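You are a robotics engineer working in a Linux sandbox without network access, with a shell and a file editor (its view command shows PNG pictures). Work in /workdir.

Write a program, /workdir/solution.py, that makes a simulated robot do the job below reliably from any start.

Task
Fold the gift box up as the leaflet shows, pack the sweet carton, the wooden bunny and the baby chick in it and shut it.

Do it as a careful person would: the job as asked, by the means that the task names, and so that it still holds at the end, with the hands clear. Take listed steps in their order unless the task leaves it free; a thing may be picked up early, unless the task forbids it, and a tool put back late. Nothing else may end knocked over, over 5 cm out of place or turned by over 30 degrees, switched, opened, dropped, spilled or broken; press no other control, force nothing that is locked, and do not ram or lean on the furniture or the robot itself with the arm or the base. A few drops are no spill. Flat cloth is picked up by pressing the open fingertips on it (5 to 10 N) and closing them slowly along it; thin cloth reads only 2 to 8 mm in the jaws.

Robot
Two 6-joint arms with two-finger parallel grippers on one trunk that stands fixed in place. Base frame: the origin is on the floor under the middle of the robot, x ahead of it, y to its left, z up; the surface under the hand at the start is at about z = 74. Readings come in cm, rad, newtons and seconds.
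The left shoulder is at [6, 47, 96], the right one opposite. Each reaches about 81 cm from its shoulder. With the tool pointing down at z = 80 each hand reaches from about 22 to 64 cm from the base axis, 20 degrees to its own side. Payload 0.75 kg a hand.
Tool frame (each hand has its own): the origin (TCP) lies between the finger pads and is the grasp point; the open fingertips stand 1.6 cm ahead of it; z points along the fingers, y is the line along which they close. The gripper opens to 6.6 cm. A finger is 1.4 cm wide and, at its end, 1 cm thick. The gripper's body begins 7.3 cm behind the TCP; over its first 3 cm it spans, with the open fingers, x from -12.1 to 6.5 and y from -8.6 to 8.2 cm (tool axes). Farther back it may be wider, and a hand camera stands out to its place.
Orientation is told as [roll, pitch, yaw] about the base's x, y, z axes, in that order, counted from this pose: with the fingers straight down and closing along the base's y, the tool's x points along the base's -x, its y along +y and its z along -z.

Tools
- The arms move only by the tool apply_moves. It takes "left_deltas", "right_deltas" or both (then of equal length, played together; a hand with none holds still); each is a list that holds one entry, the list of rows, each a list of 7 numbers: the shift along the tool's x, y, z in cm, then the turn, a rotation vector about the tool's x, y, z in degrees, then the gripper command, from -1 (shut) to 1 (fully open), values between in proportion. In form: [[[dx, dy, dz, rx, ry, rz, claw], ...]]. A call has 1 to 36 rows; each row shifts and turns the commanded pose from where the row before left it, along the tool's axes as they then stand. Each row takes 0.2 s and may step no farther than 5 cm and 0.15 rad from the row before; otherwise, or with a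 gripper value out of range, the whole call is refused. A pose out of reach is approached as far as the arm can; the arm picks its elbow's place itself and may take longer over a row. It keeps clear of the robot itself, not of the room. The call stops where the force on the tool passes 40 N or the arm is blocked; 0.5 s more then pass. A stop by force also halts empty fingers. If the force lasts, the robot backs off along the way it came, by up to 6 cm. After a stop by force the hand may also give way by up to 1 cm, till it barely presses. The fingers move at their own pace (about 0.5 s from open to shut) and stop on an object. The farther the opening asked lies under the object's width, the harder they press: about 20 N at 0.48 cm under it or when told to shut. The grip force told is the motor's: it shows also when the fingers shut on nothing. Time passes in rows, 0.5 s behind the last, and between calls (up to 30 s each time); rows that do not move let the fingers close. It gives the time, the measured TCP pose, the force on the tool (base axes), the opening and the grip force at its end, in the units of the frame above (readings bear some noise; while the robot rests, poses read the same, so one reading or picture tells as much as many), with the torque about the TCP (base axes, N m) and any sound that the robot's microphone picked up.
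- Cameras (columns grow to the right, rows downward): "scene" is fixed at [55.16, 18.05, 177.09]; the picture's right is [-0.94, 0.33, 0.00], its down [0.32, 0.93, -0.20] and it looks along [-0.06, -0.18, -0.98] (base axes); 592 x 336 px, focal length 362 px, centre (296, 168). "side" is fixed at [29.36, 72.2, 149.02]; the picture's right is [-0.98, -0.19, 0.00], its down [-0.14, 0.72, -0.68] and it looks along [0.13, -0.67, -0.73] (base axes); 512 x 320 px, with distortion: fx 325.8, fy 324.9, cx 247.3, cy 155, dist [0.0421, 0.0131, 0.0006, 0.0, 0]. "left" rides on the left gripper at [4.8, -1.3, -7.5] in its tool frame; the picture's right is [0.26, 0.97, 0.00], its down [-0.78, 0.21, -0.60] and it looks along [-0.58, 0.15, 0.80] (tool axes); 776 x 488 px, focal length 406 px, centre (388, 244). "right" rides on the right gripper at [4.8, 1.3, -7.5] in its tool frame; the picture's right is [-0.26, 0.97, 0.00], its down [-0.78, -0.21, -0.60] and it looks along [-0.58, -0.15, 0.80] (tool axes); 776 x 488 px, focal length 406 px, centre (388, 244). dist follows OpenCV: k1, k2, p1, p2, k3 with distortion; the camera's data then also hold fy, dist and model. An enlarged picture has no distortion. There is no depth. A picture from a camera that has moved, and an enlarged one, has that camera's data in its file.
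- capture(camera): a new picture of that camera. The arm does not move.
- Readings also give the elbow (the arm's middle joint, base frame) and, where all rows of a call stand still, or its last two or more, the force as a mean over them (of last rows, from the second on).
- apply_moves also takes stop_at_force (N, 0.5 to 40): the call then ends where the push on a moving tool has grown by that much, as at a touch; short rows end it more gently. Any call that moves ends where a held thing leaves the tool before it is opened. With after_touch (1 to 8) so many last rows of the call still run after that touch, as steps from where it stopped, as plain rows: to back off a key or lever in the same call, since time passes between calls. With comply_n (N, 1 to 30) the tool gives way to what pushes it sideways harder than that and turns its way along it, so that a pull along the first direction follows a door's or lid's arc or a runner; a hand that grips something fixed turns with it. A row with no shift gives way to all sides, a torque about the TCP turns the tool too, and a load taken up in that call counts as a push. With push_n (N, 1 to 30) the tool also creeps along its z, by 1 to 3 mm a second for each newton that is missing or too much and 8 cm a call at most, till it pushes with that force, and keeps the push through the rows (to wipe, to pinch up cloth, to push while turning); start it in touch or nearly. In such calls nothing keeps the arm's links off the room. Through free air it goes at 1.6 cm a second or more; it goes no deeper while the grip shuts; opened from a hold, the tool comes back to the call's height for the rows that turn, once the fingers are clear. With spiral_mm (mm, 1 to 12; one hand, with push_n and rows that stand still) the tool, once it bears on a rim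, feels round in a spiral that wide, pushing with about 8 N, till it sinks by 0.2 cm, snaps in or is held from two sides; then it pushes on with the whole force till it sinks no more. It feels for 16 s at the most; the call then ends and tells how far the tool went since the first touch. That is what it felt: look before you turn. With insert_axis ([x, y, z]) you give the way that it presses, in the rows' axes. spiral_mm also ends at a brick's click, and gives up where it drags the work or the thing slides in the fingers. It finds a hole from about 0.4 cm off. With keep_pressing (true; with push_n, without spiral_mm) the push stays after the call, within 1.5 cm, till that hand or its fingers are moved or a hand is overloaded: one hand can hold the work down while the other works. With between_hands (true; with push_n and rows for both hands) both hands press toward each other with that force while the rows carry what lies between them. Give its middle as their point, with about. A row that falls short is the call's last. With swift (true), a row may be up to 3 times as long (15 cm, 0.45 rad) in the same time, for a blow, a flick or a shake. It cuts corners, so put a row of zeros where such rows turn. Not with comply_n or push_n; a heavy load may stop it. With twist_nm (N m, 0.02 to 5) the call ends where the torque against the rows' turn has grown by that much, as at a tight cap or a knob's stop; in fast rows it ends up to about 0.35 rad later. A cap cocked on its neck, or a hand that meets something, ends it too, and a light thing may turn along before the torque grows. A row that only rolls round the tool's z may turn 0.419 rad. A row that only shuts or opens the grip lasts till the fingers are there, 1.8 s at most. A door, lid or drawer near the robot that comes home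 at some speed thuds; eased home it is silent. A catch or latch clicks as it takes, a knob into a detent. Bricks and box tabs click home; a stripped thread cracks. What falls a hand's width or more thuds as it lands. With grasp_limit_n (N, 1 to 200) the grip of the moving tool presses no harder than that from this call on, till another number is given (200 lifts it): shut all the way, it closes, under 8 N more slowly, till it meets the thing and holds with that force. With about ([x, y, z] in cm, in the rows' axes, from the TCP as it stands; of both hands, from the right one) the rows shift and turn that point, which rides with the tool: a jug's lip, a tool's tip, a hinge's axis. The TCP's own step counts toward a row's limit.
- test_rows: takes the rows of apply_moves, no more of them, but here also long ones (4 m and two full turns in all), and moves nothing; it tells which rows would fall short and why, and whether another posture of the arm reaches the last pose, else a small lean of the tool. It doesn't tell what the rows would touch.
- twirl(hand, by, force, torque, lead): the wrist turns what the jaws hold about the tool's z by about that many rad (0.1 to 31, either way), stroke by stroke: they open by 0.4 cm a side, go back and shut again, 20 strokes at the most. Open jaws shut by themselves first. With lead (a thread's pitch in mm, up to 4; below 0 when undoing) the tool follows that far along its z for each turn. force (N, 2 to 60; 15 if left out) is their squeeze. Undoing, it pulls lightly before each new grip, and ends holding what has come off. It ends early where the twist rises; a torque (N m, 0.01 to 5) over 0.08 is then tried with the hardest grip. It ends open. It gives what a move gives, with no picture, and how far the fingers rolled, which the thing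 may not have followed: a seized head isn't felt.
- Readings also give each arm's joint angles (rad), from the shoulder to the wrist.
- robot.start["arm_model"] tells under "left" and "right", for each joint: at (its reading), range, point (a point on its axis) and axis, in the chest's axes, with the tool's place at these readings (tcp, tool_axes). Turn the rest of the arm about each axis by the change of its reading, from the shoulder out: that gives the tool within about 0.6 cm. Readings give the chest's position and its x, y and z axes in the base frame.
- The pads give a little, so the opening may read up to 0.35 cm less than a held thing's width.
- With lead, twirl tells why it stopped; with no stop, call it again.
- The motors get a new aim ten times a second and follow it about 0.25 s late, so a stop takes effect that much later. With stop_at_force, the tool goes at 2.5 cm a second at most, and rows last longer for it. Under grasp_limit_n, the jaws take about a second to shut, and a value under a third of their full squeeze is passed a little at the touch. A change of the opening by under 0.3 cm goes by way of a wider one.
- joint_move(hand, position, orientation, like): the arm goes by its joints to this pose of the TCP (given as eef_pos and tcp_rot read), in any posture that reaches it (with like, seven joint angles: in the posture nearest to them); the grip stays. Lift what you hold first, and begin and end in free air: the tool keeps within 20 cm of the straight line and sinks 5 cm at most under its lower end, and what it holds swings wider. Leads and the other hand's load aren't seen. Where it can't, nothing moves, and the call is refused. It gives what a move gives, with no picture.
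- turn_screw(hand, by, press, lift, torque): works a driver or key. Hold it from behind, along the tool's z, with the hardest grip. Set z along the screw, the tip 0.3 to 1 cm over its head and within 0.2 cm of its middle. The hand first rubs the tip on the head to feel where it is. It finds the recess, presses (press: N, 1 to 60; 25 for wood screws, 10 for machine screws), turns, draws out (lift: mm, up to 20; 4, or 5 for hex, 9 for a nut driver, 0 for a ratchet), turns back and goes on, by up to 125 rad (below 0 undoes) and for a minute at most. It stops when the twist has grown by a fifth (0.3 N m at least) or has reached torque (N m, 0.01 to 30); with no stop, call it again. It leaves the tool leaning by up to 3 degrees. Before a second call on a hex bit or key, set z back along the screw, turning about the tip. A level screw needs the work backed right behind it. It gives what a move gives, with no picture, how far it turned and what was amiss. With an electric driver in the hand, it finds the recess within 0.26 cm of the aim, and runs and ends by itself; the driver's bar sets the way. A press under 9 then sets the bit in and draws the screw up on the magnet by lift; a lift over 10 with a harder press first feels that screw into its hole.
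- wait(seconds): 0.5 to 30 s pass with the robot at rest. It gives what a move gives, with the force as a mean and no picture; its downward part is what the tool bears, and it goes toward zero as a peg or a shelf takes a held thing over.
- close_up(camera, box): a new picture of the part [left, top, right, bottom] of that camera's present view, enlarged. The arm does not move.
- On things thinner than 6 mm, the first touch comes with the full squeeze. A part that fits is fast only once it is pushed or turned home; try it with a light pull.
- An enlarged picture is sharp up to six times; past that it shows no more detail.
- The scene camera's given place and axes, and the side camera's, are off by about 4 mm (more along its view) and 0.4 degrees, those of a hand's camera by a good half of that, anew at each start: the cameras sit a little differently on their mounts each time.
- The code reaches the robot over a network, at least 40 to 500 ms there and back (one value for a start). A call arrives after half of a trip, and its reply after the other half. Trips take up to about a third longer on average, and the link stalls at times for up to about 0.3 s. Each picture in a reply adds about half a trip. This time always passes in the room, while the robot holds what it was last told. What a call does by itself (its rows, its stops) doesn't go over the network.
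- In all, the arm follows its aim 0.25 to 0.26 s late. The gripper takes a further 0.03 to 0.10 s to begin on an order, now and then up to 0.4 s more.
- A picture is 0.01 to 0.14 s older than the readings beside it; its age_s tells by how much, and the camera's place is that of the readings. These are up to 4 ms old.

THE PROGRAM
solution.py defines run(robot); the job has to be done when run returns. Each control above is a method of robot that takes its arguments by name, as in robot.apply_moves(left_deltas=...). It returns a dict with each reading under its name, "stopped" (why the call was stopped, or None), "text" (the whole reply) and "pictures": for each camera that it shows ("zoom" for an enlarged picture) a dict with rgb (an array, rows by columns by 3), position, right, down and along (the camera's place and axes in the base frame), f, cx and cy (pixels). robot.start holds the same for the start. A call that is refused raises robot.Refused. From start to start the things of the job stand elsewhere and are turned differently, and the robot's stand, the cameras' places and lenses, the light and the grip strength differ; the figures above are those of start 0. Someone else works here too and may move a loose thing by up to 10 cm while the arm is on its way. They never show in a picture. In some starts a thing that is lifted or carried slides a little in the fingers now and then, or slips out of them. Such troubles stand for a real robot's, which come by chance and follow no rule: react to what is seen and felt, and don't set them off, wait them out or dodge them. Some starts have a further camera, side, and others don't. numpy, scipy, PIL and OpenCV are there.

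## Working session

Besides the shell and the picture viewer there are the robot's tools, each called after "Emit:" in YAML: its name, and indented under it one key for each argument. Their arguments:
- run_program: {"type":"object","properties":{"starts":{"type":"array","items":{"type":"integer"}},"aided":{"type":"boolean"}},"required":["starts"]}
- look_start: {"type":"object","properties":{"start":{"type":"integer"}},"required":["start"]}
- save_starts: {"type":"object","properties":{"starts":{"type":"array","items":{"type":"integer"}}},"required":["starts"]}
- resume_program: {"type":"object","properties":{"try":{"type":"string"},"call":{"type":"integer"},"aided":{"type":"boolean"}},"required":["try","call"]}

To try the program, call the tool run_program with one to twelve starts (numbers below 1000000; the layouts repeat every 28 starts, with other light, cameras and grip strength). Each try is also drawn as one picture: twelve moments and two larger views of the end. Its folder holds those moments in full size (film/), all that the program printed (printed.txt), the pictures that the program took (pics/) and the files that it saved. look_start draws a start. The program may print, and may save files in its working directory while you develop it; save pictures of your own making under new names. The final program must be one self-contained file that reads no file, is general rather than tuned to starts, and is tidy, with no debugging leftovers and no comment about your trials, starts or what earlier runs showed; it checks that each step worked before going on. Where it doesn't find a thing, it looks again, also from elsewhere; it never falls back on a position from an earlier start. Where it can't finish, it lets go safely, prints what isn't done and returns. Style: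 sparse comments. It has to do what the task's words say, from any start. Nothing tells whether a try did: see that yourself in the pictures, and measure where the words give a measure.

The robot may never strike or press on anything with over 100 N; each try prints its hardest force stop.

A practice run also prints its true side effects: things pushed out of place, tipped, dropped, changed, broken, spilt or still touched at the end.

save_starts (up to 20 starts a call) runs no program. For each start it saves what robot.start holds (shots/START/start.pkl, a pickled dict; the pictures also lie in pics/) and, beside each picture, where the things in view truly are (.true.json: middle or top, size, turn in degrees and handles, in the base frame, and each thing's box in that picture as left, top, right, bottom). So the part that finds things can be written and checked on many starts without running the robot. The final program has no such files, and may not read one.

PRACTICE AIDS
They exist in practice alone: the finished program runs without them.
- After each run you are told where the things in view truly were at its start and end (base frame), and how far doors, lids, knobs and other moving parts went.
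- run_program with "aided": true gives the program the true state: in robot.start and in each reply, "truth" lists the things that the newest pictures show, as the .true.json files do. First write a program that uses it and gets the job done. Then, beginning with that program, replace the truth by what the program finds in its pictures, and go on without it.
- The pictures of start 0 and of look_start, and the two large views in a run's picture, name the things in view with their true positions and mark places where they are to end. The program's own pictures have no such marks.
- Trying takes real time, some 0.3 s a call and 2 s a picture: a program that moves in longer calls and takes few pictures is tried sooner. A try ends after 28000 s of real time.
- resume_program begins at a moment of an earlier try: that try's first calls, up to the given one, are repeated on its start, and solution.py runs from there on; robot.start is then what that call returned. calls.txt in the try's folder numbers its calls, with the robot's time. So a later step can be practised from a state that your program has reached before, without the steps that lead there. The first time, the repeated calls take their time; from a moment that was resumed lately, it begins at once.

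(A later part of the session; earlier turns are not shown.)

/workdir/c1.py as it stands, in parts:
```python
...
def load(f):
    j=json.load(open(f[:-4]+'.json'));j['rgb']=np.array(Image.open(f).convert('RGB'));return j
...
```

```bash
cd /workdir && for s in 3024 3025 3028 3029 3039; do echo "== $s"; cut -c1-230 runs/085_start$s/log.txt | tail -n +$([ $s = 3024 ] && echo 1 || echo 14); done
```

```text
== 3024
cal [37.  21.1 -6.3] [36.9 21.  -6. ] ['carton', 'chick', 'bunny']
42 88s cpu27 2m lift the back wall: l+0.6 -> box(37.0 21.1 -6) l1.2 -> Ba12 Li-3 Tu2 RBE2 box(37.3 20.6 -10)
73 144s cpu30 4m raise the back wall: l+-0.1 r+-3.8 -> LW-2 RFE2 l-0.0 -> Ba44 Li0 RW2
94 196s cpu36 6m raise the back wall: l0.5 -> Ba79 Li2 Tu0 LW0
104 228s cpu38 7m move the box for the front wall: l2.7 -> RBE-0 box(41.7 12.2 -12)
116 267s cpu39 8m lift the front wall: l+0.9 ->  l1.4 -> Fr56 Ba77 Tu-2 box(41.9 12.2 -14)
147 319s cpu42 9m fold the back: l+0.9 ->  l0.9 -> Ba86 Li9
168 366s cpu45 11m fold the front: l1.3 -> Fr86 box(42.2 12.2 -14)
180 405s cpu47 12m move the box for the right side: l2.7 -> Fr98 Li7 LBE-2 box(39.9 11.2 -4) !q0.81@192 Fr 98.1/85.0 
192 440s cpu49 13m fold the left back ear: l+0.7 -> Fr90 Ba84 RW0 box(40.4 11.1 -4) l0.9 -> Ba79 LFE3 LBE87
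211 486s cpu53 14m fold the left front ear: l0.8 -> LFE86 box(40.1 11.0 -4)
221 517s cpu54 15m fold the right back ear: r+1.1 -> Ba77 LO2 RFE-1 r1.1 -> Fr92 LFE84 RBE88
242 564s cpu58 17m fold the right front ear: r1.0 -> LBE85 LT-2 RFE90
253 599s cpu59 19m square the back wall: r0.7 -> Ba87
265 633s cpu61 21m lift the right side: r1.9 -> RT5 RI25 box(40.4 11.2 -3)
278 659s cpu62 23m raise the right side: r1.9 -> RO47 RT10 RI30
288 682s cpu63 25m crease the right side: r0.8 -> RO51 RT46 RI45
302 717s cpu64 28m roll the right side in: r0.3 -> Fr91 LFE82 LBE83 RBE90 RO90 RT88 RI92
319 758s cpu68 31m move the box for the rest: l2.7 -> LFE85 LBE86 LT-3 LI-2 box(36.3 3.2 8)
331 793s cpu69 32m lift the left side: l+2.0 -> LO3 l2.1 -> LO2 LT5 LI26
358 836s cpu72 35m raise the left side: l1.3 -> LO40 LT15 LI36
368 859s cpu73 36m crease the left side: l1.0 -> LO51 LT50 LI46 box(36.5 3.5 9)
386 897s cpu74 39m roll the left side in: l0.5 -> Ba89 LFE90 LBE90 LO90 LT88 LI92 {1 pics bu(10.0 -22.3|10.6 -23.5 t0) }
402 951s cpu76 42m pack the carton: r0.2 l-7.7 aim [ 0.  -0.3 -0. ] -> box(36.0 2.8 9) {2 pics ca(0.9 -4.3|0.9 -4.2 t0) }
425 998s cpu80 44m pack the bunny: r0.6 aim [ 0.1 -0.1 -0. ] -> Tu0 box(36.1 2.1 9) {2 pics ca(0.9 -5.1|0.7 -5.0 t0) bu(1.2 1.1|-0.4 1.2 t0) }
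449 1050s cpu83 46m pack the chick: r0.3 l-17.1 aim [ 0.3 -0.5  0. ] -> Li8 box(36.0 2.7 8) {1 pics ca(0.9 -5.4|0.8 -5.4 t0) ch(0.5 5.2|0.3 5.1 t0) bu(1.4 -1.2|-0.3 -0.6 t0) }
470 1106s cpu88 47m fold the left wing: l+1.0 ->  l1.0 -> LW91
490 1149s cpu90 49m fold the right wing: r+1.5 -> LW90 !q0.80@500 x 36.0/35.7  r1.5 -> Tu2 RW91 !q0.83@509 x 35.9/35.6 
509 1197s cpu93 51m fold the tuck: r+1.0 ->  r2.1 -> Tu55 box(35.9 2.3 10)
531 1241s cpu94 52m shut the lid: r1.3 -> Li92 Tu91 box(35.0 1.7 11)
DONE
551 1286s cpu96
== 3025
265 589s cpu59 18m fold the right front ear: r1.0 -> RFE87 RO2 RT-2
277 629s cpu62 21m square the back wall: r0.7 -> Ba87 LFE87 RBE90
289 662s cpu63 23m lift the right side: r1.9 -> RT0 RI19 box(41.8 10.2 -4)
305 690s cpu64 25m raise the right side: r1.9 -> RFE88 RO41 RT11 RI27
315 712s cpu65 27m crease the right side: r0.9 -> LT-0 RO50 RT46 RI44
332 749s cpu66 29m roll the right side in: r0.3 -> RFE90 RO90 RT88 RI92 box(41.8 9.9 -5)
349 791s cpu70 32m move the box for the rest: l2.7 -> box(36.2 3.2 8)
361 826s cpu71 34m lift the left side: l+2.0 -> Fr90 box(36.7 3.3 8) l2.3 -> LO3 LT2 LI18
385 862s cpu74 36m raise the left side: l1.3 -> LO47 LT12 LI29
395 884s cpu75 37m crease the left side: l1.0 -> LBE83 LO51 LT37
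412 921s cpu76 39m roll the left side in: l0.5 -> LFE90 LBE90 LO90 LT88 LI92 {2 pics bu(-2.1 -27.7|-1.8 -29.0 t0) }
430 982s cpu79 43m pack the carton: r0.3 l-14.0 aim [0.  0.1 0. ] -> box(36.7 3.1 9) {2 pics ca(0.6 -4.8|0.6 -4.7 t0) bu(-2.4 -27.2|-2.1 -28.4 t0) }
457 1035s cpu83 45m pack the bunny: r0.8 aim [ 0.   0.1 -0. ] ->  {2 pics ca(0.8 -6.1|0.8 -6.0 t0) bu(-0.1 0.1|1.1 0.2 t0) }
478 1079s cpu86 46m pack the chick: r0.4 l-12.8 aim [ 0.1 -0.1  0. ] -> box(36.5 3.3 7) {1 pics ca(0.8 -6.1|0.8 -6.1 t0) ch(0.2 4.7|0.6 4.7 t0) bu(0.1 -0.7|1.2 -0.6 t0) }
502 1129s cpu90 47m fold the left wing: l+1.3 ->  l1.4 -> LW89
522 1171s cpu92 49m fold the right wing: r+1.4 ->  r1.4 -> RW92
541 1217s cpu94 50m fold the tuck: r+0.8 -> box(36.3 3.2 7) r2.1 -> Tu57
563 1260s cpu96 51m shut the lid: r1.4 -> Li79 Tu98 LW87 box(34.7 3.2 7)
580 1286s cpu97 52m shut the lid: r1.6 -> Tu100 box(34.3 2.5 7)
591 1301s cpu98 53m shut the lid: r1.6 -> LW84 box(33.8 1.8 8)
602 1316s cpu99 53m shut the lid: r1.6 -> box(33.4 1.4 7)
612 1332s cpu100 53m shut the lid: r1.6 -> box(32.9 0.6 7)
622 1347s cpu100 54m shut the lid: r1.6 -> LW88 box(32.5 0.1 8)
632 1362s cpu101 54m shut the lid: r1.5 -> Tu104 box(32.0 -0.5 10)
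END real time is up
pack the carton, pack the chick, shut the lid
650 1399s cpu102
== 3028
267 589s cpu56 17m fold the right back ear: r+1.1 -> Ba77 RFE-2 r1.1 -> Ba74 RBE88
288 635s cpu58 20m fold the right front ear: r1.0 -> LFE87 RFE88 RO2
299 670s cpu60 22m square the back wall: r0.6 -> Ba87
311 703s cpu62 25m lift the right side: r1.9 -> RT4 RI23 box(39.9 11.2 -3)
324 729s cpu62 27m raise the right side: r1.9 -> RO43 RT10 RI28
334 752s cpu63 29m crease the right side: r0.9 -> Ba85 RO51 RT46 RI43
349 787s cpu65 31m roll the right side in: r0.4 -> RFE90 RBE90 RO90 RT88 RI92 box(39.8 10.9 -4)
369 836s cpu69 34m move the box for the rest: l2.7 -> Ba87 Tu-2 box(34.8 4.1 4)
381 871s cpu70 35m lift the left side: l+2.0 ->  l2.3 -> LO4 LI-6 box(34.9 4.4 5)
405 911s cpu73 38m lift the left side: l1.9 -> LBE85 LT1 LI22
419 938s cpu74 39m raise the left side: l0.9 -> LO42 LT12 LI32
429 960s cpu75 41m crease the left side: l1.1 -> LO51 LT49 LI44
444 996s cpu76 43m roll the left side in: l0.8 -> Fr90 Ba91 LFE90 LBE90 LW0 LO90 LT88 LI92 {2 pics }
461 1053s cpu78 46m pack the carton: r0.1 l-34.6 aim [ 0.  -0.2  0. ] ->  {2 pics ca(0.5 -4.6|0.7 -4.5 t0) }
487 1111s cpu84 48m pack the bunny: r0.4 l-19.0 aim [ 0.  0. -0.] ->  {2 pics bu(0.8 0.3|-0.6 0.5 t0) ca(0.5 -5.5|0.6 -5.4 t0) }
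510 1169s cpu88 49m pack the chick: r0.1 l-3.3 !q0.70@516  aim [ 0.1 -0.2  0. ] FAILED the chick did not get down -> box(34.8 5.0 4) {4 pics bu(0.9 -0.3|-0.6 -0.1 t0) ca(0.5 -5.3|0.5 -5.2 t0) }
548 1257s cpu95 51m pack the chick: r0.0 l-0.9 aim [ 0.  -0.1  0. ] FAILED the chick did not get down -> Fr88 RW-2 box(34.9 5.8 3) {2 pics bu(0.9 -0.8|-0.5 -0.5 t0) ca(0.5 -5.8|0.5 -5.7 t0) }
587 1339s cpu100 53m pack the chick: r-0.1 l-1.7 aim [-0.1  0.1  0. ] -> box(34.8 6.5 2) {1 pics bu(0.9 -0.9|-0.6 -0.6 t0) ch(1.6 6.7|1.3 7.1 t109) ca(0.4 -5.9|0.5 -5.9 t0) }
609 1390s cpu105 54m fold the left wing: l+1.5 -> Fr90 l1.5 -> LW92 RW1 box(34.5 6.6 2)
END real time is up
shut the lid
636 1451s cpu107
== 3029
267 657s cpu61 22m square the back wall: r0.9 -> Ba87 LBE85 RI0
279 692s cpu62 25m lift the right side: r1.9 -> RO2 RT3 RI23 box(42.9 7.3 -6)
292 719s cpu63 27m raise the right side: r1.9 -> RO47 RT10 RI28
302 744s cpu64 29m crease the right side: r0.9 -> RO50 RT44 RI39
316 781s cpu65 31m roll the right side in: r0.3 -> Fr91 Ba85 LFE85 LO4 RT67 RI43
337 832s cpu70 35m crease the right side: r1.0 -> RT52 RI53
355 873s cpu71 37m roll the right side in: r0.4 -> RFE90 RO90 RT88 RI92
372 916s cpu75 40m move the box for the rest: l2.7 -> LFE87 LBE87 box(37.9 2.2 8)
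384 953s cpu77 41m lift the left side: l+2.0 -> box(38.3 2.3 9) l2.3 -> LO2 LT3 LI25
407 995s cpu79 44m raise the left side: l1.2 -> LO46 LT11 LI30
417 1019s cpu80 45m crease the left side: l0.8 -> LO51 LT46 LI43
431 1057s cpu82 47m roll the left side in: l0.3 [STOP 438 stopped in row 3 (left hand): the held thing left the tool; the comman] -> Fr90 LT50 LI51
450 1104s cpu85 49m crease the left side: l0.8 -> LT52 LI49 box(38.1 2.1 9)
468 1145s cpu87 51m roll the left side in: l0.2 -> LFE90 LBE90 LO90 LT88 LI92 {2 pics }
486 1209s cpu89 53m pack the carton: r0.3 l-15.2 aim [-0.2 -0.3 -0. ] -> box(37.9 1.5 10) {7 pics ca(0.9 -5.0|0.7 -4.8 t0) }
513 1279s cpu93 54m pack the bunny: r0.9 aim [-0.2 -0.3  0. ] -> box(38.0 0.8 10)
END real time is up
pack the chick, shut the lid
542 1329s cpu95
== 3039
266 570s cpu59 16m fold the left front ear: l0.8 -> LFE91
276 601s cpu61 18m fold the right back ear: r+1.1 -> Fr91 LT-2 RFE6 r1.0 -> Tu-1 LFE89 RBE87
297 646s cpu64 21m fold the right front ear: r1.0 -> RFE89
308 683s cpu66 24m square the back wall: r0.6 -> Ba87
320 717s cpu68 26m lift the right side: r1.9 -> RT5 RI26 box(35.5 13.1 -3)
333 742s cpu69 28m raise the right side: r1.9 -> RO47 RT8 RI31
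343 765s cpu70 30m crease the right side: r1.0 -> Ba86 RO50 RT45 RI39
360 801s cpu71 32m roll the right side in: r0.5 -> RBE90 RO90 RT88 RI92 box(35.3 12.8 -4)
380 847s cpu76 35m move the box for the rest: l2.7 -> box(32.7 4.9 8)
392 883s cpu77 36m lift the left side: l+1.5 -> LI-2 l1.5 -> LBE85 LT4 LI25 RW-2
415 921s cpu80 38m raise the left side: l1.2 -> LO44 LT16 LI33
425 943s cpu81 40m crease the left side: l0.9 -> LFE92 LO51 LT50 LI47
439 977s cpu82 42m roll the left side in: l0.4 [STOP 446 stopped in row 4 (left hand): the force on the tool passed its limit a] FAILED stopped in row 4 (left hand): the force on the tool passed its limit at 40 N (the readings are
456 1017s cpu86 44m crease the left side: l+1.0 ->  l1.0 -> LT18 LI67 box(33.2 5.1 9)
486 1069s cpu89 47m roll the left side in: l0.9 -> LFE93 LT6 LI85
505 1107s cpu91 48m crease the left side: l1.0 -> LT21 LI70
525 1147s cpu92 50m roll the left side in: l0.9 [SHORT 537 ["left hand out of reach, approached as far as the arm can: row 5 (row 5: the arm would meet the robot's body; short by 0.4 cm and 0.0 rad)"] ] -> Fr90 LT6 LI90
544 1184s cpu94 52m crease the left side: l0.9 -> LT31 LI65
564 1224s cpu95 53m roll the left side in: l0.9 [SHORT 574 ["left hand out of reach, approached as far as the arm can: row 5 (row 5: the arm would meet the robot's body; short by 0.3 cm and 0.0 rad)"] ] -> LT8 LI91
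END real time is up
fold the box up, pack the carton, pack the bunny, pack the chick, shut the lid
588 1279s cpu97
```

```bash
cd /workdir && for s in 3047 3048; do echo "== $s"; cut -c1-200 runs/085_start$s/log.txt; done; for s in 3026 3036 3040; do echo "== $s"; cut -c1-200 runs/085_start$s/log.txt | grep -E "back wall|pack|lid|tuck|wing"; done
```

```text
== 3047
cal [36.7 17.2  7.9] [37.1 17.2  8. ] ['carton', 'chick', 'bunny']
42 83s cpu26 2m lift the back wall: l+0.9 -> box(36.7 17.2 8) l1.7 -> LO2 LT-2 LI-2 box(36.9 17.1 6)
72 139s cpu28 4m lift the back wall: l1.3 -> LW-2
94 178s cpu29 5m lift the back wall: l1.3 -> Ba2 box(37.1 16.8 4)
116 217s cpu30 6m lift the back wall: l1.3 -> Tu2 LO4 LT-4 LI-3
137 255s cpu31 7m lift the back wall: l+0.8 -> Fr2 l1.1 -> Li-2 box(37.4 16.6 1)
170 314s cpu34 9m lift the back wall: l1.0 -> Ba5
192 353s cpu35 10m lift the back wall: l0.9 -> Ba15 RW2 RO2 box(37.6 16.5 -0)
213 391s cpu36 11m raise the back wall: l+-0.1 r+-5.0 -> RBE2 l0.0 -> Ba45 RFE2 RO0
233 443s cpu43 13m raise the back wall: l0.9 -> Ba79 Li1 Tu0 LW1 RBE-0
243 475s cpu44 14m move the box for the front wall: l2.7 -> box(41.7 12.1 -0)
255 512s cpu45 14m lift the front wall: l+0.8 -> Fr-0 Li-0 l1.1 -> Fr56 box(41.9 12.2 -2)
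287 573s cpu49 16m fold the back: l+1.8 -> Ba77 l2.1 -> Ba87 Li7 LBE-2
308 623s cpu52 18m fold the front: l0.9 -> Fr101 box(42.2 12.1 -3) !q0.79@319 Fr 101.3/83.8 
319 660s cpu55 21m move the box for the right side: l2.7 -> Li5 RFE-1 box(38.0 12.1 -0) !q0.81@331 Fr 101.7/83.3 
331 698s cpu56 23m fold the left back ear: l+0.8 -> Fr99 Ba84 Li12 Tu-22 LW-5 RW58 box(37.8 10.9 8) !q0.28@340 x 37.8/41.8 y 10.9/15.1 Fr 99.3/59.3 Tot 96.1/90.1 RW 58.4/0.5 tilt40 -> Fr69 Ba99 Tu0 LF
365 742s cpu73 26m fold the front: l+0.9 ->  l0.9 -> Fr95 LFE-21 RFE-21 box(42.8 14.4 9)
386 792s cpu76 28m move the box for the right side: l2.7 -> LI-2 box(39.4 11.3 7)
398 830s cpu77 29m fold the left back ear: l+0.8 -> Fr91 Ba81 LT-3 box(39.6 11.1 8) l0.8 -> Ba78 LBE87
418 875s cpu80 32m fold the left front ear: l0.7 -> LFE86
428 905s cpu82 34m fold the right back ear: r+0.6 -> LBE85 LO4 box(39.3 10.7 7) r0.6 -> Ba75 RBE89
449 953s cpu85 36m fold the right front ear: r0.8 -> RFE88
459 985s cpu87 38m square the back wall: r0.8 -> Ba86 RT-4
471 1020s cpu88 41m lift the right side: r2.0 -> RT2 RI22
484 1046s cpu89 42m raise the right side: r0.9 -> RO47 RT10 RI29
494 1069s cpu90 43m crease the right side: r0.9 -> RO51 RT46 RI42
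508 1107s cpu91 46m roll the right side in: r0.3 -> RT70 RI29
526 1153s cpu96 48m crease the right side: r0.9 -> RT53 RI46
546 1194s cpu97 49m roll the right side in: r0.4 -> RFE90 RO90 RT88 RI92
564 1239s cpu100 51m move the box for the rest: l2.7 -> box(35.0 4.1 8)
576 1277s cpu102 52m lift the left side: l+2.0 ->  l1.9 -> LI-6
605 1320s cpu103 54m lift the left side: l1.9 -> LT3 LI24
END real time is up
fold the box up, pack the carton, pack the bunny, pack the chick, shut the lid
625 1368s cpu104
== 3048
cal [ 37.   12.1 -23.5] [ 36.8  11.9 -24. ] ['bunny', 'carton', 'chick']
42 95s cpu30 3m lift the back wall: l+0.5 r+-10.6 -> LFE2 box(37.0 12.2 -24) l0.6 -> Ba2 Li-2 box(37.2 11.8 -26)
73 165s cpu36 4m lift the back wall: l0.5 -> box(37.1 11.6 -28)
94 210s cpu39 6m lift the back wall: l0.4 -> Tu2 LW-2 RFE2 box(37.2 11.3 -30)
117 257s cpu41 7m lift the back wall: l0.3 -> box(37.2 11.1 -32)
138 301s cpu42 9m lift the back wall: l+0.2 r+-1.2 ->  l0.2 -> 
172 371s cpu47 10m lift the back wall: l0.2 -> Ba3 RO2
194 417s cpu49 12m lift the back wall: l0.2 -> Ba13 box(37.4 10.8 -35)
218 464s cpu51 13m raise the back wall: l+-0.7 r+0.8 ->  r0.9 -> Ba44 Li1 LW0
238 520s cpu60 15m raise the back wall: r0.0 l+-0.6 r+1.1 -> LO-2 r1.1 -> Ba80 Tu-0 LBE2 RBE-2
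258 577s cpu69 17m move the box for the front wall: l0.0 r0.9 -> LBE-1 box(41.7 11.9 -12)
271 623s cpu72 18m lift the front wall: l+0.9 -> Ba78 LO0 l1.5 -> Fr58
304 691s cpu75 22m fold the back: l+1.1 -> Ba76 RBE-0 l1.1 -> Ba86 Li9
326 748s cpu78 25m fold the front: l1.2 -> Fr84 LFE-0 LO2 LT-2 RFE-1 box(42.3 11.8 -14)
338 789s cpu82 28m move the box for the right side: l2.7 -> Fr93 Li7 box(38.1 12.1 -4) !q0.81@350 Fr 92.7/82.5 
350 831s cpu83 29m fold the left back ear: l+0.7 -> Fr90 Ba82 Li6 LFE3 RFE1 l0.8 -> Ba76 LBE85 LI-2 RO0
369 881s cpu88 32m fold the left front ear: l0.9 -> Fr89 LFE87
379 915s cpu89 34m fold the right back ear: r+1.1 -> Fr91 Ba74 RFE-2 r1.0 -> LT-4 RBE89
400 967s cpu92 36m fold the right front ear: r0.9 -> RFE91 RO2 RT-2
412 1007s cpu93 39m square the back wall: r0.6 -> Ba87
424 1044s cpu95 41m lift the right side: r1.9 -> Fr92 LBE88 RT2 RI22 box(38.2 12.4 -3)
438 1073s cpu96 42m raise the right side: r1.9 -> RO47 RT10 RI31
448 1099s cpu97 44m crease the right side: r0.7 -> RO50 RT48 RI39
463 1138s cpu99 46m roll the right side in: r0.2 -> Fr90 RO90 RT88 RI92
481 1188s cpu104 48m move the box for the rest: l2.7 -> box(34.7 4.4 7)
493 1227s cpu105 49m lift the left side: l+2.0 -> LBE85 l1.9 -> LT4 LI24
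520 1276s cpu107 51m raise the left side: l1.0 -> LO42 LT13 LI33 box(34.9 4.7 9)
530 1301s cpu108 52m crease the left side: l1.0 -> Tu-2 LO50 LT47 LI44
548 1344s cpu109 53m roll the left side in: l0.6 -> Ba88 LFE90 LBE90 LO90 LT88 LI92 box(34.7 5.0 9)
END real time is up
pack the carton, pack the bunny, pack the chick, shut the lid
572 1410s cpu111
== 3026
42 86s cpu26 3m lift the back wall: l+0.4 r+1.3 -> box(27.8 2.5 -25) r1.8 -> Fr3 LBE2 LW2 RO2
71 139s cpu31 4m lift the back wall: r1.3 -> RBE2 box(28.0 2.6 -23)
94 176s cpu32 5m lift the back wall: r1.3 -> Ba5 Li-2
114 211s cpu34 7m lift the back wall: r1.3 -> Ba11 LFE2 box(28.3 2.7 -21)
135 248s cpu35 8m raise the back wall: l+-2.6 r+0.9 -> Tu2 r0.9 -> Ba45 Li2 LFE-3 LBE-1 LW-2 LO-3 LT2 LI2 RBE4 RW17 RO13 box(28.7 3.1 -20) !q0.62@156 RW 17.4/0.6 tilt5 -> Fr1 Tu-2 LO-5 LI6 RFE2 RBE7 !
162 299s cpu49 9m raise the back wall: r0.0 l+-1.5 r+1.3 -> Ba42 LFE1 LBE2 LW1 LO-3 RBE1 RW1 RO3 box(28.5 2.8 -20) r1.2 -> Ba79 Tu1 RBE-1
325 699s cpu77 26m square the back wall: r0.9 -> Ba86 RFE85 RT-2
475 1045s cpu94 47m pack the carton: r0.3 l-20.8 aim [0.2 0.2 0. ] -> box(38.1 2.2 9) {2 pics ca(0.5 -4.6|0.5 -4.6 t0) }
497 1088s cpu98 48m pack the bunny: r0.9 aim [0.2 0.  0. ] ->  {2 pics bu(1.4 0.3|-0.3 0.2 t0) ca(0.5 -5.7|0.4 -5.7 t0) }
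518 1137s cpu100 49m pack the chick: r0.4 l-23.4 aim [ 0.3 -0.1  0. ] -> box(38.0 2.4 9) {1 pics bu(1.6 -0.8|-0.1 -0.9 t0) ch(0.7 4.8|1.0 5.2 t0) ca(0.6 -5.8|0.5 -5.9 t0) }
539 1186s cpu104 50m fold the left wing: l+1.2 ->  l1.2 -> LW90
559 1228s cpu105 51m fold the right wing: r+1.5 -> box(37.8 2.5 8) r1.5 -> RW93 box(37.5 2.4 8)
578 1275s cpu107 53m fold the tuck: r+0.9 ->  r2.1 -> Tu56
600 1318s cpu109 54m shut the lid: r1.2 -> Li98 Tu104 box(36.0 2.0 8) !q0.85@618 Tu 103.8/82.2 
shut the lid
== 3036
42 97s cpu29 3m lift the back wall: l+0.9 -> LO2 box(38.6 19.6 5) l1.2 -> Ba2 Li-2 box(38.8 19.4 3)
72 160s cpu31 5m lift the back wall: l1.1 -> Fr2 LFE2 LT-2 LI-2 box(39.0 19.1 1)
95 203s cpu32 6m lift the back wall: l0.8 -> Ba12 Tu2 LO3 RFE2 RBE2 box(39.3 18.8 -1)
116 243s cpu33 7m raise the back wall: l+-0.1 r+-22.1 -> LW-2 l0.1 -> Ba45 Li1 Tu-1 RW2
136 298s cpu39 9m raise the back wall: l0.8 -> Ba79 LW1 RBE-0
299 745s cpu63 28m square the back wall: r0.7 -> Ba87 RW-0 RT-2 box(41.0 9.5 -5)
448 1132s cpu80 50m pack the carton: r0.3 l-18.5 aim [ 0.3  0.2 -0. ] -> LW1 box(36.1 3.0 12) {2 pics ca(-0.2 -4.3|-0.1 -4.3 t0) bu(13.1 -28.9|13.3 -27.6 t0) }
473 1189s cpu84 51m pack the bunny: r0.8 aim [0.2 0.1 0. ] ->  {2 pics ca(-0.2 -5.7|-0.1 -5.7 t0) bu(-0.5 0.2|1.1 0.2 t0) }
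498 1249s cpu87 52m pack the chick: r0.4 l-32.8 aim [ 0.5 -0.1  0. ] ->  {1 pics ca(-0.2 -5.8|-0.1 -5.7 t0) ch(0.5 5.3|0.9 5.2 t0) bu(-0.5 -1.5|1.0 -1.3 t0) }
522 1305s cpu91 53m fold the left wing: l+1.4 -> box(36.0 3.3 13) l1.4 -> LW90
542 1350s cpu93 55m fold the right wing: r+1.4 -> Tu1 r1.4 -> RW91
shut the lid
== 3040
42 89s cpu28 3m lift the back wall: l+0.4 r+0.2 -> box(33.9 7.6 -24) l0.5 -> Ba3 Tu2
74 153s cpu35 5m lift the back wall: l0.4 -> Ba14 Li-2 box(33.8 7.4 -26)
97 195s cpu36 6m raise the back wall: l+-0.7 r+0.9 -> Fr2 LBE2 r1.0 -> Ba42 Li1 Tu-0 RFE-2
117 245s cpu43 8m raise the back wall: r0.8 -> Ba79 LFE2 RBE-2
274 653s cpu65 23m square the back wall: r1.0 -> Ba87 LFE88 RO2 RT-2 box(42.4 6.9 -5)
432 1034s cpu83 47m pack the carton: r0.3 l-41.5 aim [-0.1 -0.2  0. ] -> box(37.9 2.0 10) {2 pics ca(0.4 -4.5|0.4 -4.5 t0) bu(6.4 -42.9|6.4 -41.5 t0) }
454 1080s cpu88 48m pack the bunny: r1.0 aim [-0.1 -0.   0. ] FAILED the bunny is not in the fingers -> Fr94 {2 pics ca(0.4 -4.5|0.4 -4.5 t0) bu(-2.4 -42.9|-2.2 -41.4 t0) }
468 1110s cpu90 49m pack the bunny: r0.9 aim [-0.2  0.   0. ] -> Fr92 {2 pics ca(0.4 -6.0|0.4 -6.1 t0) bu(1.2 0.2|-0.4 0.4 t0) }
486 1152s cpu92 50m pack the chick: r0.4 l-56.4 aim [ 0.2 -0.4  0. ] -> Tu-2 {1 pics ch(0.4 5.2|0.5 4.9 t0) ca(0.5 -6.0|0.5 -6.1 t0) bu(1.4 -1.2|-0.2 -0.7 t0) }
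505 1203s cpu96 51m fold the left wing: l+0.9 -> box(37.8 2.3 9) l0.9 -> LW89
525 1246s cpu98 53m fold the right wing: r+1.5 ->  r1.5 -> Tu-0 RW94 box(37.5 2.1 9)
544 1294s cpu99 54m fold the tuck: r+0.9 ->  r2.1 -> Tu55
566 1338s cpu101 56m shut the lid: r1.2 -> Ba85 Li78 Tu98 box(35.8 1.3 15)
shut the lid
```

```bash
cd /workdir && for s in 3025 3040 3026 3046; do echo "== $s"; awk '/shut the lid/{n++} n==1' runs/085_start$s/verbose.txt | cut -c1-150 | head -24; done; echo; echo "== 3028"; awk '/pack the chick/{n++} n==1||n==3' runs/085_start3028/verbose.txt | cut -c1-170 | head -50; echo == 3025; awk '/pack the carton/{n++} /fold the left wing/{n=0} n' runs/085_start3025/verbose.txt | cut -c1-170
```

```text
== 3025
563 1260s cpu96 51m shut the lid:
   chose right 1.4 [  0.  25.   0. -12. -90.] []
   566 r 5.8 -0.2 18.68 e 0.1 -0.2 -0.0 f 5 6 -0 g4.5  
   567 r 2.8 -0.3 16.78 e 0.5 -0.3 0.1 f 5 4 -1 g4.5 Li20 Tu70 
   568 r 0.4 -0.1 13.84 e 0.2 -0.1 0.3 f 2 3 2 g4.5 Li38 Tu94 box(36.2 3.6 7) carton(0.8 -6.0 1.2 -177 t0) bunny(1.2 -0.6 1.0 -85 t0) 
   569 r -0.4 0.1 11.51 e 0.2 0.1 0.7 f 1 3 1 g4.5 Li41 Tu113 
   570 r -0.7 0.2 10.15 e 0.3 0.2 0.8 f 2 1 3 g4.5 Li50 Tu118 
   571 r -1.0 -0.0 8.23 e 0.5 -0.0 0.3 f 1 0 4 g4.6 Li67 Tu122 
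   572 r -2.7 -0.2 7.63 e 0.8 -0.2 0.4 f 4 3 0 g6.2 Li70 Tu100 box(35.1 3.4 7) carton(0.8 -6.1 1.2 -177 t0) bunny(1.3 -0.6 1.0 -85 t0) chick(0.7 4.8 1
   573 r -2.8 0.2 6.96 e 1.0 0.2 1.1 f -2 -3 11 g6.2 Li78 Tu96 box(35.2 3.7 7) carton(0.8 -6.1 1.2 -177 t0) bunny(1.3 -0.6 1.0 -85 t0) chick(0.7 4.8 1
   574 r -2.8 0.1 6.92 e 1.0 0.1 1.1 f -0 -3 17 g6.2  
   575 r -3.5 -0.2 10.79 e 0.3 -0.2 -0.0 f 0 -1 -3 g6.2 box(34.6 3.2 7) carton(0.9 -6.2 1.2 -176 t0) bunny(1.3 -0.6 1.0 -85 t0) chick(0.7 4.8 1.8 83 t
 -> Li79 Tu98 LW87 box(34.7 3.2 7)

== 3040
566 1338s cpu101 56m shut the lid:
   chose right 1.2 [  0.  25.   0. -12. -90.] []
   569 r 5.6 0.1 18.87 e -0.1 0.1 0.1 f 7 6 0 g4.5  
   570 r 2.4 -0.1 16.97 e 0.1 -0.1 0.2 f 5 6 2 g4.5 Li20 Tu68 box(37.2 2.1 10) chick(0.5 4.7 1.8 11 t0) 
   571 r 0.3 0.1 14.04 e 0.0 0.1 0.5 f 2 3 2 g4.5 Li36 Tu94 chick(0.5 4.8 1.8 11 t0) 
   572 r -0.5 0.3 11.60 e -0.0 0.3 0.8 f 3 3 2 g4.5 Li41 Tu112 box(37.5 2.3 8) 
   573 r -0.9 0.4 10.30 e -0.0 0.4 0.9 f 2 4 2 g4.5 Li51 Tu116 
   574 r -1.3 0.4 8.49 e 0.1 0.4 0.5 f 0 0 5 g4.5 Li67 Tu119 
   575 r -3.1 0.2 7.95 e 0.4 0.2 0.7 f 4 5 1 g6.4 Li69 Tu99 box(36.4 2.0 11) carton(0.5 -6.3 1.2 -179 t0) bunny(-0.2 -1.0 1.0 77 t0) chick(0.5 4.8 1.9
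   576 r -3.2 0.3 7.01 e 0.4 0.3 1.2 f -0 -2 10 g6.4 Li79 Tu96 
   577 r -3.2 0.4 6.95 e 0.4 0.4 1.1 f -0 -2 17 g6.4  
   578 r -3.7 -0.0 10.86 e -0.1 -0.0 0.1 f -0 -1 -3 g6.3 box(35.8 1.3 15) carton(0.4 -6.3 1.2 -180 t0) bunny(-0.2 -0.9 1.0 76 t0) chick(0.6 4.8 1.8 11
 -> Ba85 Li78 Tu98 box(35.8 1.3 15)

END real time is up
   585 l 8.7 1.5 5.72 e -0.2 -0.1 0.1 f 4 -3 -2 g0.0  
   587 l 2.6 21.9 21.50 e -0.0 0.1 -0.0 f 2 -1 -3 g6.6  
   589 r -7.0 -20.6 22.45 e 0.2 0.0 0.1 f -1 -0 -0 g6.3  
== 3026
600 1318s cpu109 54m shut the lid:
   chose right 1.2 [  0.  25.   0. -12. -90.] []
   602 r travel Tu55
   603 r 5.8 -0.0 18.80 e 0.1 -0.0 0.1 f 6 7 0 g4.5  
   604 r 2.7 -0.1 17.08 e 0.4 -0.1 0.4 f 5 4 1 g4.5 Li22 Tu66 
   605 r 0.4 -0.0 14.10 e 0.2 -0.0 0.6 f 3 4 2 g4.5 Li38 Tu94 
   606 r -0.5 0.2 11.61 e 0.0 0.2 0.8 f 3 4 1 g4.5 Li42 Tu113 
   607 r -0.8 0.3 10.25 e 0.1 0.3 0.9 f 2 3 3 g4.5 Li51 Tu117 
   608 r -1.1 0.2 8.50 e 0.4 0.2 0.5 f 0 1 4 g4.6 Li67 Tu121 
   609 r -2.9 -0.0 7.83 e 0.6 -0.0 0.6 f 4 4 1 g6.4 Li70 Tu98 box(36.4 2.4 7) carton(0.5 -6.0 1.2 -1 t0) bunny(-0.1 -0.9 1.0 88 t0) chick(1.0 5.1 1.8 
   610 r -3.3 0.2 6.36 e 0.4 0.2 0.6 f 1 1 4 g6.4 Li88 Tu90 
   611 r -3.7 0.1 5.60 e -0.1 0.1 -0.2 f 0 0 6 g6.4 Li97 Tu82 chick(1.0 5.1 1.8 153 t0) 
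   613 r -3.8 0.2 10.88 e -0.1 0.2 0.1 f -0 0 -2 g6.4 box(36.0 2.1 8) bunny(-0.1 -1.0 1.0 89 t0) chick(0.9 5.1 1.8 153 t0) 
 -> Li98 Tu104 box(36.0 2.0 8) !q0.85@618 Tu 103.8/82.2 

END real time is up
   620 l 8.2 2.4 5.68 e -0.3 -0.2 0.0 f 4 -3 -3 g0.0  
   622 l 0.0 22.5 21.83 e 0.0 0.1 -0.1 f 1 1 1 g6.6  
   624 r -4.4 -21.2 22.24 e 0.1 0.1 0.1 f -1 -1 1 g6.4  
== 3046
582 1347s cpu93 54m shut the lid:
   chose right 1.2 [  0.  25.   0. -12. -90.] []
   585 r 5.8 0.1 18.92 e 0.1 0.1 0.2 f 6 6 0 g4.5  
   586 r 2.7 -0.1 16.94 e 0.3 -0.1 0.3 f 5 6 0 g4.5 Li21 Tu66 
   587 r 0.4 0.0 13.99 e 0.1 0.0 0.5 f 4 3 1 g4.5 Li37 Tu92 
   588 r -0.4 0.2 11.63 e 0.1 0.2 0.8 f 3 4 1 g4.5 Li41 Tu112 
   589 r -0.9 0.3 10.15 e -0.0 0.3 0.8 f 2 2 0 g4.4 Li51 Tu118 chick(0.8 4.9 1.8 145 t0) 
   590 r -1.1 0.1 8.43 e 0.3 0.1 0.5 f 1 1 2 g4.5 Li66 Tu120 
   591 r -2.9 -0.1 7.80 e 0.6 -0.1 0.6 f 4 3 1 g6.5 Li68 Tu99 box(36.1 1.7 10) carton(0.8 -5.3 1.2 1 t0) bunny(-0.7 -1.0 1.0 75 t0) chick(0.8 4.9 1.8 
   592 r -3.4 -0.1 6.18 e 0.3 -0.1 0.4 f 0 0 4 g6.4 Li88 Tu90 
   593 r -3.6 -0.3 5.53 e 0.0 -0.3 -0.3 f -0 -2 4 g6.4 Li96 Tu83 
   595 r -3.6 0.1 10.88 e 0.1 0.1 0.1 f 0 -1 -3 g6.4  
 -> Li94 Tu90 box(36.0 1.6 10)
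   601 l 7.8 1.8 5.87 e -0.4 -0.1 -0.0 f 4 -3 -4 g0.0  

DONE
602 1394s cpu94

== 3028
510 1169s cpu88 49m pack the chick:
   chose right 0.1 [-23.8  -1.6   0.    5.9  -3.4] []
   chose left -3.3 [-25.5   0.1 180.  -24.3   0.8] []
 !q0.70@516 
   518 r 16.0 -16.0 0.94 e 0.0 0.0 -0.2 f -1 -1 3 g3.2  
   519 r 16.1 -16.2 9.25 e 0.1 -0.1 0.1 f 0 -0 -1 g3.2 chick(16.3 -15.9 10.4 -150 t0) 
   521 r travel chick(0.7 3.5 10.9 93 t18)
   525 r 0.5 5.4 3.31 e 0.0 0.2 0.1 f -2 -5 1 g3.2 chick(0.7 5.1 4.3 93 t18) 
   526 r 0.7 5.7 2.46 e 0.2 0.6 1.3 f 2 6 4 g3.2 box(34.8 4.5 6) chick(0.7 5.1 3.5 94 t20) 
   527 r 0.5 5.5 3.36 e -0.1 -0.2 0.1 f 0 -1 -2 g3.2 chick(0.7 5.0 4.3 93 t18) 
   528 r 0.4 5.9 3.66 e -0.1 0.0 0.5 f -2 -6 1 g3.2  
   529 r 0.5 6.0 2.58 e 0.0 0.6 1.4 f 2 7 3 g3.3 bunny(-0.6 0.4 1.0 88 t0) chick(0.7 5.2 3.6 95 t20) 
   530 r 0.5 6.1 3.75 e -0.0 0.1 0.4 f -0 -2 -1 g3.2 chick(0.7 5.3 4.7 94 t18) 
   531 r 0.4 4.4 3.27 e -0.1 -0.2 0.1 f 3 6 -1 g3.2 chick(0.6 3.6 4.2 94 t18) 
   532 r 0.8 5.3 2.86 e 0.3 0.5 1.7 f -2 -5 9 g3.2 box(34.9 5.0 5) carton(0.5 -5.3 1.2 -181 t0) bunny(-0.5 0.8 1.3 88 t14) chick(0.7 4.3 3.8 95 t20) 
   533 r 0.6 5.3 3.81 e -0.2 -0.0 0.2 f 0 0 -2 g3.2 bunny(-0.6 0.6 1.0 88 t0) chick(0.5 4.3 4.8 94 t18) 
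   537 r travel bunny(-0.6 -0.1 1.0 85 t0) chick(16.2 -16.2 10.4 -148 t0)
   540 r 15.8 -16.3 2.37 e -0.2 -0.2 -0.3 f 1 0 1 g3.2 chick(16.1 -16.5 3.5 -148 t0) 
   541 r 15.8 -16.4 0.96 e -0.2 -0.3 -0.2 f -6 -4 5 g3.2 chick(16.1 -16.6 2.1 -148 t0) 
   542 r 16.1 -16.0 9.19 e 0.1 0.0 0.0 f 0 0 -2 g4.1  
 FAILED the chick did not get down   545 r travel chick(-6.1 -25.5 1.1 144 t128)
 -> box(34.8 5.0 4)
 {4 pics bu(0.9 -0.3|-0.6 -0.1 t0) ca(0.5 -5.3|0.5 -5.2 t0) }
587 1339s cpu100 53m pack the chick:
   chose right -0.1 [-26.2   0.7 270.   -0.2  -0.1] []
   chose left -1.7 [-26.1   2.3  90.  -20.5   3.5] []

   595 r 8.4 -20.5 1.06 e 0.1 0.5 0.5 f 1 -1 7 g3.7 chick(8.4 -20.7 1.6 -11 t73) 
   596 r 8.2 -20.8 8.48 e -0.1 0.1 -0.1 f 1 0 -2 g3.7 chick(8.2 -21.0 9.0 -11 t72) 
   598 r travel chick(0.6 3.9 10.7 -147 t60)
   602 r 0.6 5.3 3.42 e 0.1 0.1 0.1 f -2 -6 2 g3.7 chick(0.6 5.4 3.9 -147 t60) 
   603 r 0.6 5.6 2.50 e 0.1 0.5 1.2 f 2 8 1 g3.7 box(34.8 6.1 3) chick(0.6 5.4 3.0 -147 t59) 
   604 r 0.3 3.5 10.17 e -0.2 0.0 0.1 f 0 2 -2 g4.7 box(34.7 6.4 2) carton(0.5 -5.8 1.2 -181 t0) bunny(-0.5 -0.5 1.0 81 t0) chick(1.4 7.2 1.4 165 t109) 
 -> box(34.8 6.5 2)
 {1 pics bu(0.9 -0.9|-0.6 -0.6 t0) ch(1.6 6.7|1.3 7.1 t109) ca(0.4 -5.9|0.5 -5.9 t0) }
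609 1390s cpu105 54m fold the left wing:
   chose left 1.5 [  4.  68. 150. -50.  69. 182.] [55.  5. -1.]

   617 r 3.4 -4.8 18.43 e -0.1 0.2 -0.0 f -1 -2 3 g0.1 Tu-4 
 -> Fr90
   chose left 1.5 [  4.  68. 150. -50.  69. 182.] []
   623 l 1.8 4.9 10.92 e 0.0 -0.1 -0.2 f -2 4 2 g0.0 LW153 box(34.4 6.6 2) 
   625 l 1.0 10.3 11.07 e 0.2 -0.1 0.1 f -2 1 2 g0.0 LW92 
 -> LW92 RW1 box(34.5 6.6 2)

END real time is up
   631 r 3.4 -9.2 21.30 e -0.0 0.1 -0.0 f 3 3 -1 g3.3 Tu-1 
   633 l -2.3 21.9 21.77 e -0.1 -0.1 0.0 f 2 -2 -2 g6.6  
   635 r -4.2 -21.7 21.55 e -0.2 -0.1 0.0 f 1 0 -1 g6.6  
shut the lid
== 3025
430 982s cpu79 43m pack the carton:
   chose right 0.3 [-19.7   2.8   0.   -0.   -0.4] []
   chose left -14.0 [-35.7  -6.2 180.  -37.1 -23.3] []

   444 r 5.9 -26.3 0.97 e -0.2 -0.0 -0.1 f -2 -2 3 g4.0 carton(5.7 -26.2 1.4 -75 t0) 
   445 r 6.1 -26.1 8.98 e 0.0 0.1 -0.1 f 0 -0 -3 g4.0 carton(5.9 -26.1 9.4 -75 t0) 
   447 r travel carton(0.7 -2.3 9.9 -181 t18)
   450 r 0.6 -4.6 2.82 e 0.1 -0.1 -0.0 f -0 0 0 g4.0 carton(0.7 -4.4 3.3 -181 t18) 
   451 r 0.6 -5.0 1.29 e 0.1 -0.1 -0.1 f -1 -1 3 g4.0 carton(0.6 -4.8 1.7 -181 t18) 
   452 r 0.7 -2.5 9.58 e 0.2 -0.1 0.1 f -3 -9 1 g4.9 box(36.6 3.0 9) carton(0.6 -4.6 1.2 -182 t0) 
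 -> box(36.7 3.1 9)
 {2 pics ca(0.6 -4.8|0.6 -4.7 t0) bu(-2.4 -27.2|-2.1 -28.4 t0) }
457 1035s cpu83 45m pack the bunny:
   chose right 0.8 [-15.5   0.8   0.   -0.9   1.8] []

   466 r -2.5 -27.3 0.88 e -0.1 -0.2 -0.1 f 0 0 3 g3.3 bunny(-2.5 -28.5 1.3 -165 t3) 
   467 r -2.4 -27.2 9.05 e -0.0 -0.1 0.0 f -0 0 -2 g3.3 bunny(-2.4 -28.3 9.5 -165 t3) 
   468 r travel bunny(1.2 0.8 9.5 -90 t0)
   471 r 0.1 0.7 2.26 e 0.2 -0.2 -0.0 f 0 -1 2 g3.3 bunny(1.3 0.7 2.7 -90 t0) 
   472 r -0.0 0.3 0.64 e 0.1 -0.0 -0.2 f 4 7 -3 g3.3 bunny(1.2 0.3 1.0 -90 t0) 
   473 r -0.1 1.0 9.43 e -0.0 0.1 0.1 f -0 0 -2 g4.2 carton(0.8 -6.0 1.2 -178 t0) 
 -> 
 {2 pics ca(0.8 -6.1|0.8 -6.0 t0) bu(-0.1 0.1|1.1 0.2 t0) }
478 1079s cpu86 46m pack the chick:
   chose right 0.4 [-18.9   1.    0.    0.3   0.1] []
   chose left -12.8 [-28.4  12.   90.  -40.6   8.8] []

   489 r -9.9 -30.1 0.81 e -0.2 -0.1 -0.1 f 0 1 3 g3.2  
   490 r -9.7 -30.0 8.81 e 0.1 -0.0 -0.1 f -0 0 -2 g3.2 chick(-10.0 -29.9 10.0 -76 t0) 
   491 r travel chick(0.7 3.1 11.3 82 t13)
   495 r 0.7 5.1 3.21 e 0.2 -0.1 -0.1 f -2 -5 1 g3.2 chick(0.8 4.7 4.4 81 t13) 
   496 r 0.6 5.1 1.18 e 0.1 -0.0 -0.1 f 1 4 -1 g3.2 chick(0.7 4.8 2.3 81 t13) 
   497 r 0.6 3.6 9.98 e 0.1 0.1 -0.1 f 0 1 -2 g4.0 box(36.5 3.3 7) bunny(1.2 -0.6 1.0 -84 t0) chick(0.6 4.8 1.8 83 t0) 
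 -> box(36.5 3.3 7)
 {1 pics ca(0.8 -6.1|0.8 -6.1 t0) ch(0.2 4.7|0.6 4.7 t0) bu(0.1 -0.7|1.2 -0.6 t0) }
pack the carton, pack the chick, shut the lid
650 1399s cpu102
```

```bash
cd /workdir && sed -n 1,60p m_box.py; grep -n "class Gift" -A42 m_*.py | cut -d- -f3- | head -70; grep -n "^GIFTS" -A8 m_*.py; python3 - <<'E'
import json,glob
d=json.load(open(glob.glob('shots/0/pics/*scene.true.json')[0])) if glob.glob('shots/0/pics/*scene.true.json') else json.load(open(glob.glob('shots/*/*scene.true.json')[0]))
for t in (d if isinstance(d,list) else d.get('things',d)):
    if any(k in t['name'] for k in('carton','bunny','chick')): print(t)
E
```

```text
from m_core import *

# ---------------------------------------------------------------- the box
# Box frame: origin under the middle of the floor, x toward the lid, y to the left; z = 0 is the card's mid-plane.
CARD = 0.2
LONG, WIDE, HIGH = 9.07, 5.35, 6.0
LID_AT, TUCK_AT, EAR_AT, WING_AT, TOP_AT, INNER_AT = 11.35, 21.83, 8.85, 8.27, 15.07, 15.57


def mirrored(half):
    return half + [(x, -y) for x, y in half[::-1]]


def box_panels():
    """name: (parent, point on the crease, its axis, outline in the flat blank)"""
    panels = {
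        "floor": (None, (0, 0), Z, mirrored([(WIDE, LONG), (-WIDE, LONG)])),
        "front": ("floor", (-WIDE, 0), Y, mirrored([(-10.24, 0.2), (-10.55, 0.8), (-11.33, 1.1), (-11.33, EAR_AT), (-WIDE, EAR_AT)])),
        "back": ("floor", (WIDE, 0), -Y, mirrored([(LID_AT, EAR_AT), (WIDE, EAR_AT)])),
        "lid": ("back", (LID_AT, 0), -Y, mirrored([(TUCK_AT, WING_AT), (LID_AT, WING_AT)])),
        "tuck": ("lid", (TUCK_AT, 0), -Y, mirrored([(27.26, 5.62), (27.1, 6.48), (26.62, 7.18), (25.92, 7.66), (25.06, 7.84), (TUCK_AT, 7.84)])),
    }
    ear = [(11.17, EAR_AT), (11.0, 11.32), (9.57, 13.78), (5.97, 13.78), (5.58, 13.42), (5.58, EAR_AT)]
    wing = [(21.34, WING_AT), (19.49, 13.44), (15.94, 13.44), (14.63, 12.55), (13.51, 11.65), (12.62, 10.76), (12.03, 9.87), (11.7, 9.0), (11.58, WING_AT)]
    sides = [
        ("front ear", "front", EAR_AT, [(-x, y) for x, y in ear]),
        ("back ear", "back", EAR_AT, ear),
        ("wing", "lid", WING_AT, wing),
        ("outer", "floor", LONG, [(5.44, LONG), (5.44, TOP_AT), (-5.44, TOP_AT), (-5.44, LONG)]),
        ("top", "outer", TOP_AT, [(5.1, TOP_AT), (5.1, INNER_AT), (-5.1, INNER_AT), (-5.1, TOP_AT)]),
        ("inner", "top", INNER_AT, [(5.1, INNER_AT), (4.85, 21.38), (3.9, 21.38), (3.7, 21.58), (1.95, 21.58), (1.75, 21.38), (-1.75, 21.38),
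                                    (-1.95, 21.58), (-3.7, 21.58), (-3.9, 21.38), (-4.85, 21.38), (-5.1, INNER_AT)]),
    ]
    for side, s in zip(HANDS, (1, -1)):
        for name, parent, at, outline in sides:
            parent = parent if parent in panels else f"{side} {parent}"
            panels[f"{side} {name}"] = (parent, (0, s * at), s * X, [(x, s * y) for x, y in outline])
    return panels


PANELS = box_panels()
NAMES = list(PANELS)
INDEX = {name: i for i, name in enumerate(NAMES)}
GRID = 20  # cells a cm in the map of the flat blank


def flat_map():
    labels = np.full((44 * GRID, 48 * GRID), -1, np.int32)
    for i, (_, _, _, outline) in enumerate(PANELS.values()):
        corners = ((np.array(outline) + [14, 24]) * GRID - 0.5)[:, ::-1]
        cv2.fillPoly(labels, [np.round(corners * 16).astype(np.int32)], i, shift=4)
    return labels


LABELS = flat_map()


def label_at(x, y):
    i = np.clip(((x + 14) * GRID).astype(int), 0, LABELS.shape[0] - 1)
    j = np.clip(((y + 24) * GRID).astype(int), 0, LABELS.shape[1] - 1)
m_vision.py:214:class Gift:
    def __init__(self, name, foot, heading):
        self.name, self.foot, self.heading, self.match = name, np.array(foot, float), heading, 1.0
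        self.parts = [part @ turn(Z, heading).T + foot for part in GIFTS[name]]
        self.width = 2 * float(GIFTS[name][0][:, 1].max())

    def cloud(self):
        points = np.concatenate([np.r_[part[::3], (part[::3] + part.mean(0)) / 2] if len(part) > 12 else np.linspace(part, np.roll(part, 2, 0), 4).reshape(-1, 3)
                                 for part in self.parts])
        return np.c_[points, np.zeros(len(points))].astype(np.float32)

    def shadow(self, view, corner, shape):
        mask = np.zeros(shape, np.uint8)
        for part in self.parts:
            cv2.fillConvexPoly(mask, cv2.convexHull(np.round((view.project(part) - corner - 0.5) * 8).astype(np.int32)), 1, shift=3)
        return mask


def middle_of(mask):
    m = cv2.moments(mask, True)
    return np.array([m["m10"], m["m01"]]) / max(m["m00"], 1) + 0.5


def find_gift(view, name, level):
    """The gift whose outline best matches a patch of its colour, or None. level(p) is the height of what it would stand on there."""
    lr, lb, green = view.lr, view.lb, view.green
    colour = {"carton": (lr < -0.15) & (lr + lb < -0.35) & (green > 40),
              "bunny": (lr > -0.09) & (lb > -0.16) & (lr + lb < 0.16) & (green > 95),
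              "chick": (lb < -0.58) & (lr > -0.08) & (green > 50)}[name]
    best, half = (0.62, None), np.concatenate(GIFTS[name]).mean(0)[2]
    for outline in blobs(cv2.morphologyEx(colour.astype(np.uint8), cv2.MORPH_OPEN, np.ones((2, 2), np.uint8)), 3)[:40]:
        u, v, w, h = cv2.boundingRect(outline)
        spot = view.on_level([u + w / 2, v + h / 2], TABLE + half)
        z, scale = level(spot), view.f / np.linalg.norm(spot - view.p)
        if z is None or not (2.5 < max(w, h) / scale < 12 and cv2.contourArea(outline) > 5 * scale ** 2):
            continue
        corner, shape = np.array([u - w // 2, v - h // 2]), (2 * h, 2 * w)
        patch = cv2.fillPoly(np.zeros(shape, np.uint8), [outline - corner], 1)
        target = view.on_level(corner + middle_of(patch), z + half)

        def match(heading):
            gift = Gift(name, target - half * Z, heading)
            for _ in range(2):
m_vision.py:207:GIFTS = {
m_vision.py-208-    "carton": [prism(mirrored([(3, 2), (-3, 2)]), 2.2)],
m_vision.py-209-    "bunny": [prism(disc(-0.4, 1.7), 1.8), prism(disc(2.1, 1.15), 1.8), prism(mirrored([(2.6, 0.9), (4.3, 1.0), (4.8, 0.55)]), 1.8)],
m_vision.py-210-    "chick": [ball(0, 1.3, 1.7, 1.3), ball(0.65, 2.45, 1.05, 1.05)],
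m_vision.py-211-}
m_vision.py-212-
m_vision.py-213-
m_vision.py-214-class Gift:
m_vision.py-215-    def __init__(self, name, foot, heading):
{'name': 'sweet carton', 'centre': [56.2, -12.0, 75.5], 'size': [6.0, 4.0, 2.2], 'yaw': -46.0, 'tilt': 0, 'foot_top_z': [74.4, 76.6], 'box': [246, 134, 270, 156]}
{'name': 'wooden bunny', 'centre': [50.6, -18.0, 75.3], 'size': [3.4, 6.9, 1.8], 'yaw': -136.0, 'tilt': 0, 'foot_top_z': [74.4, 76.2], 'box': [258, 113, 281, 130]}
{'name': 'baby chick', 'centre': [44.6, -23.3, 76.1], 'size': [3.4, 3.8, 3.5], 'yaw': -46.0, 'tilt': 0, 'foot_top_z': [74.4, 77.9], 'box': [277, 92, 289, 105]}
```

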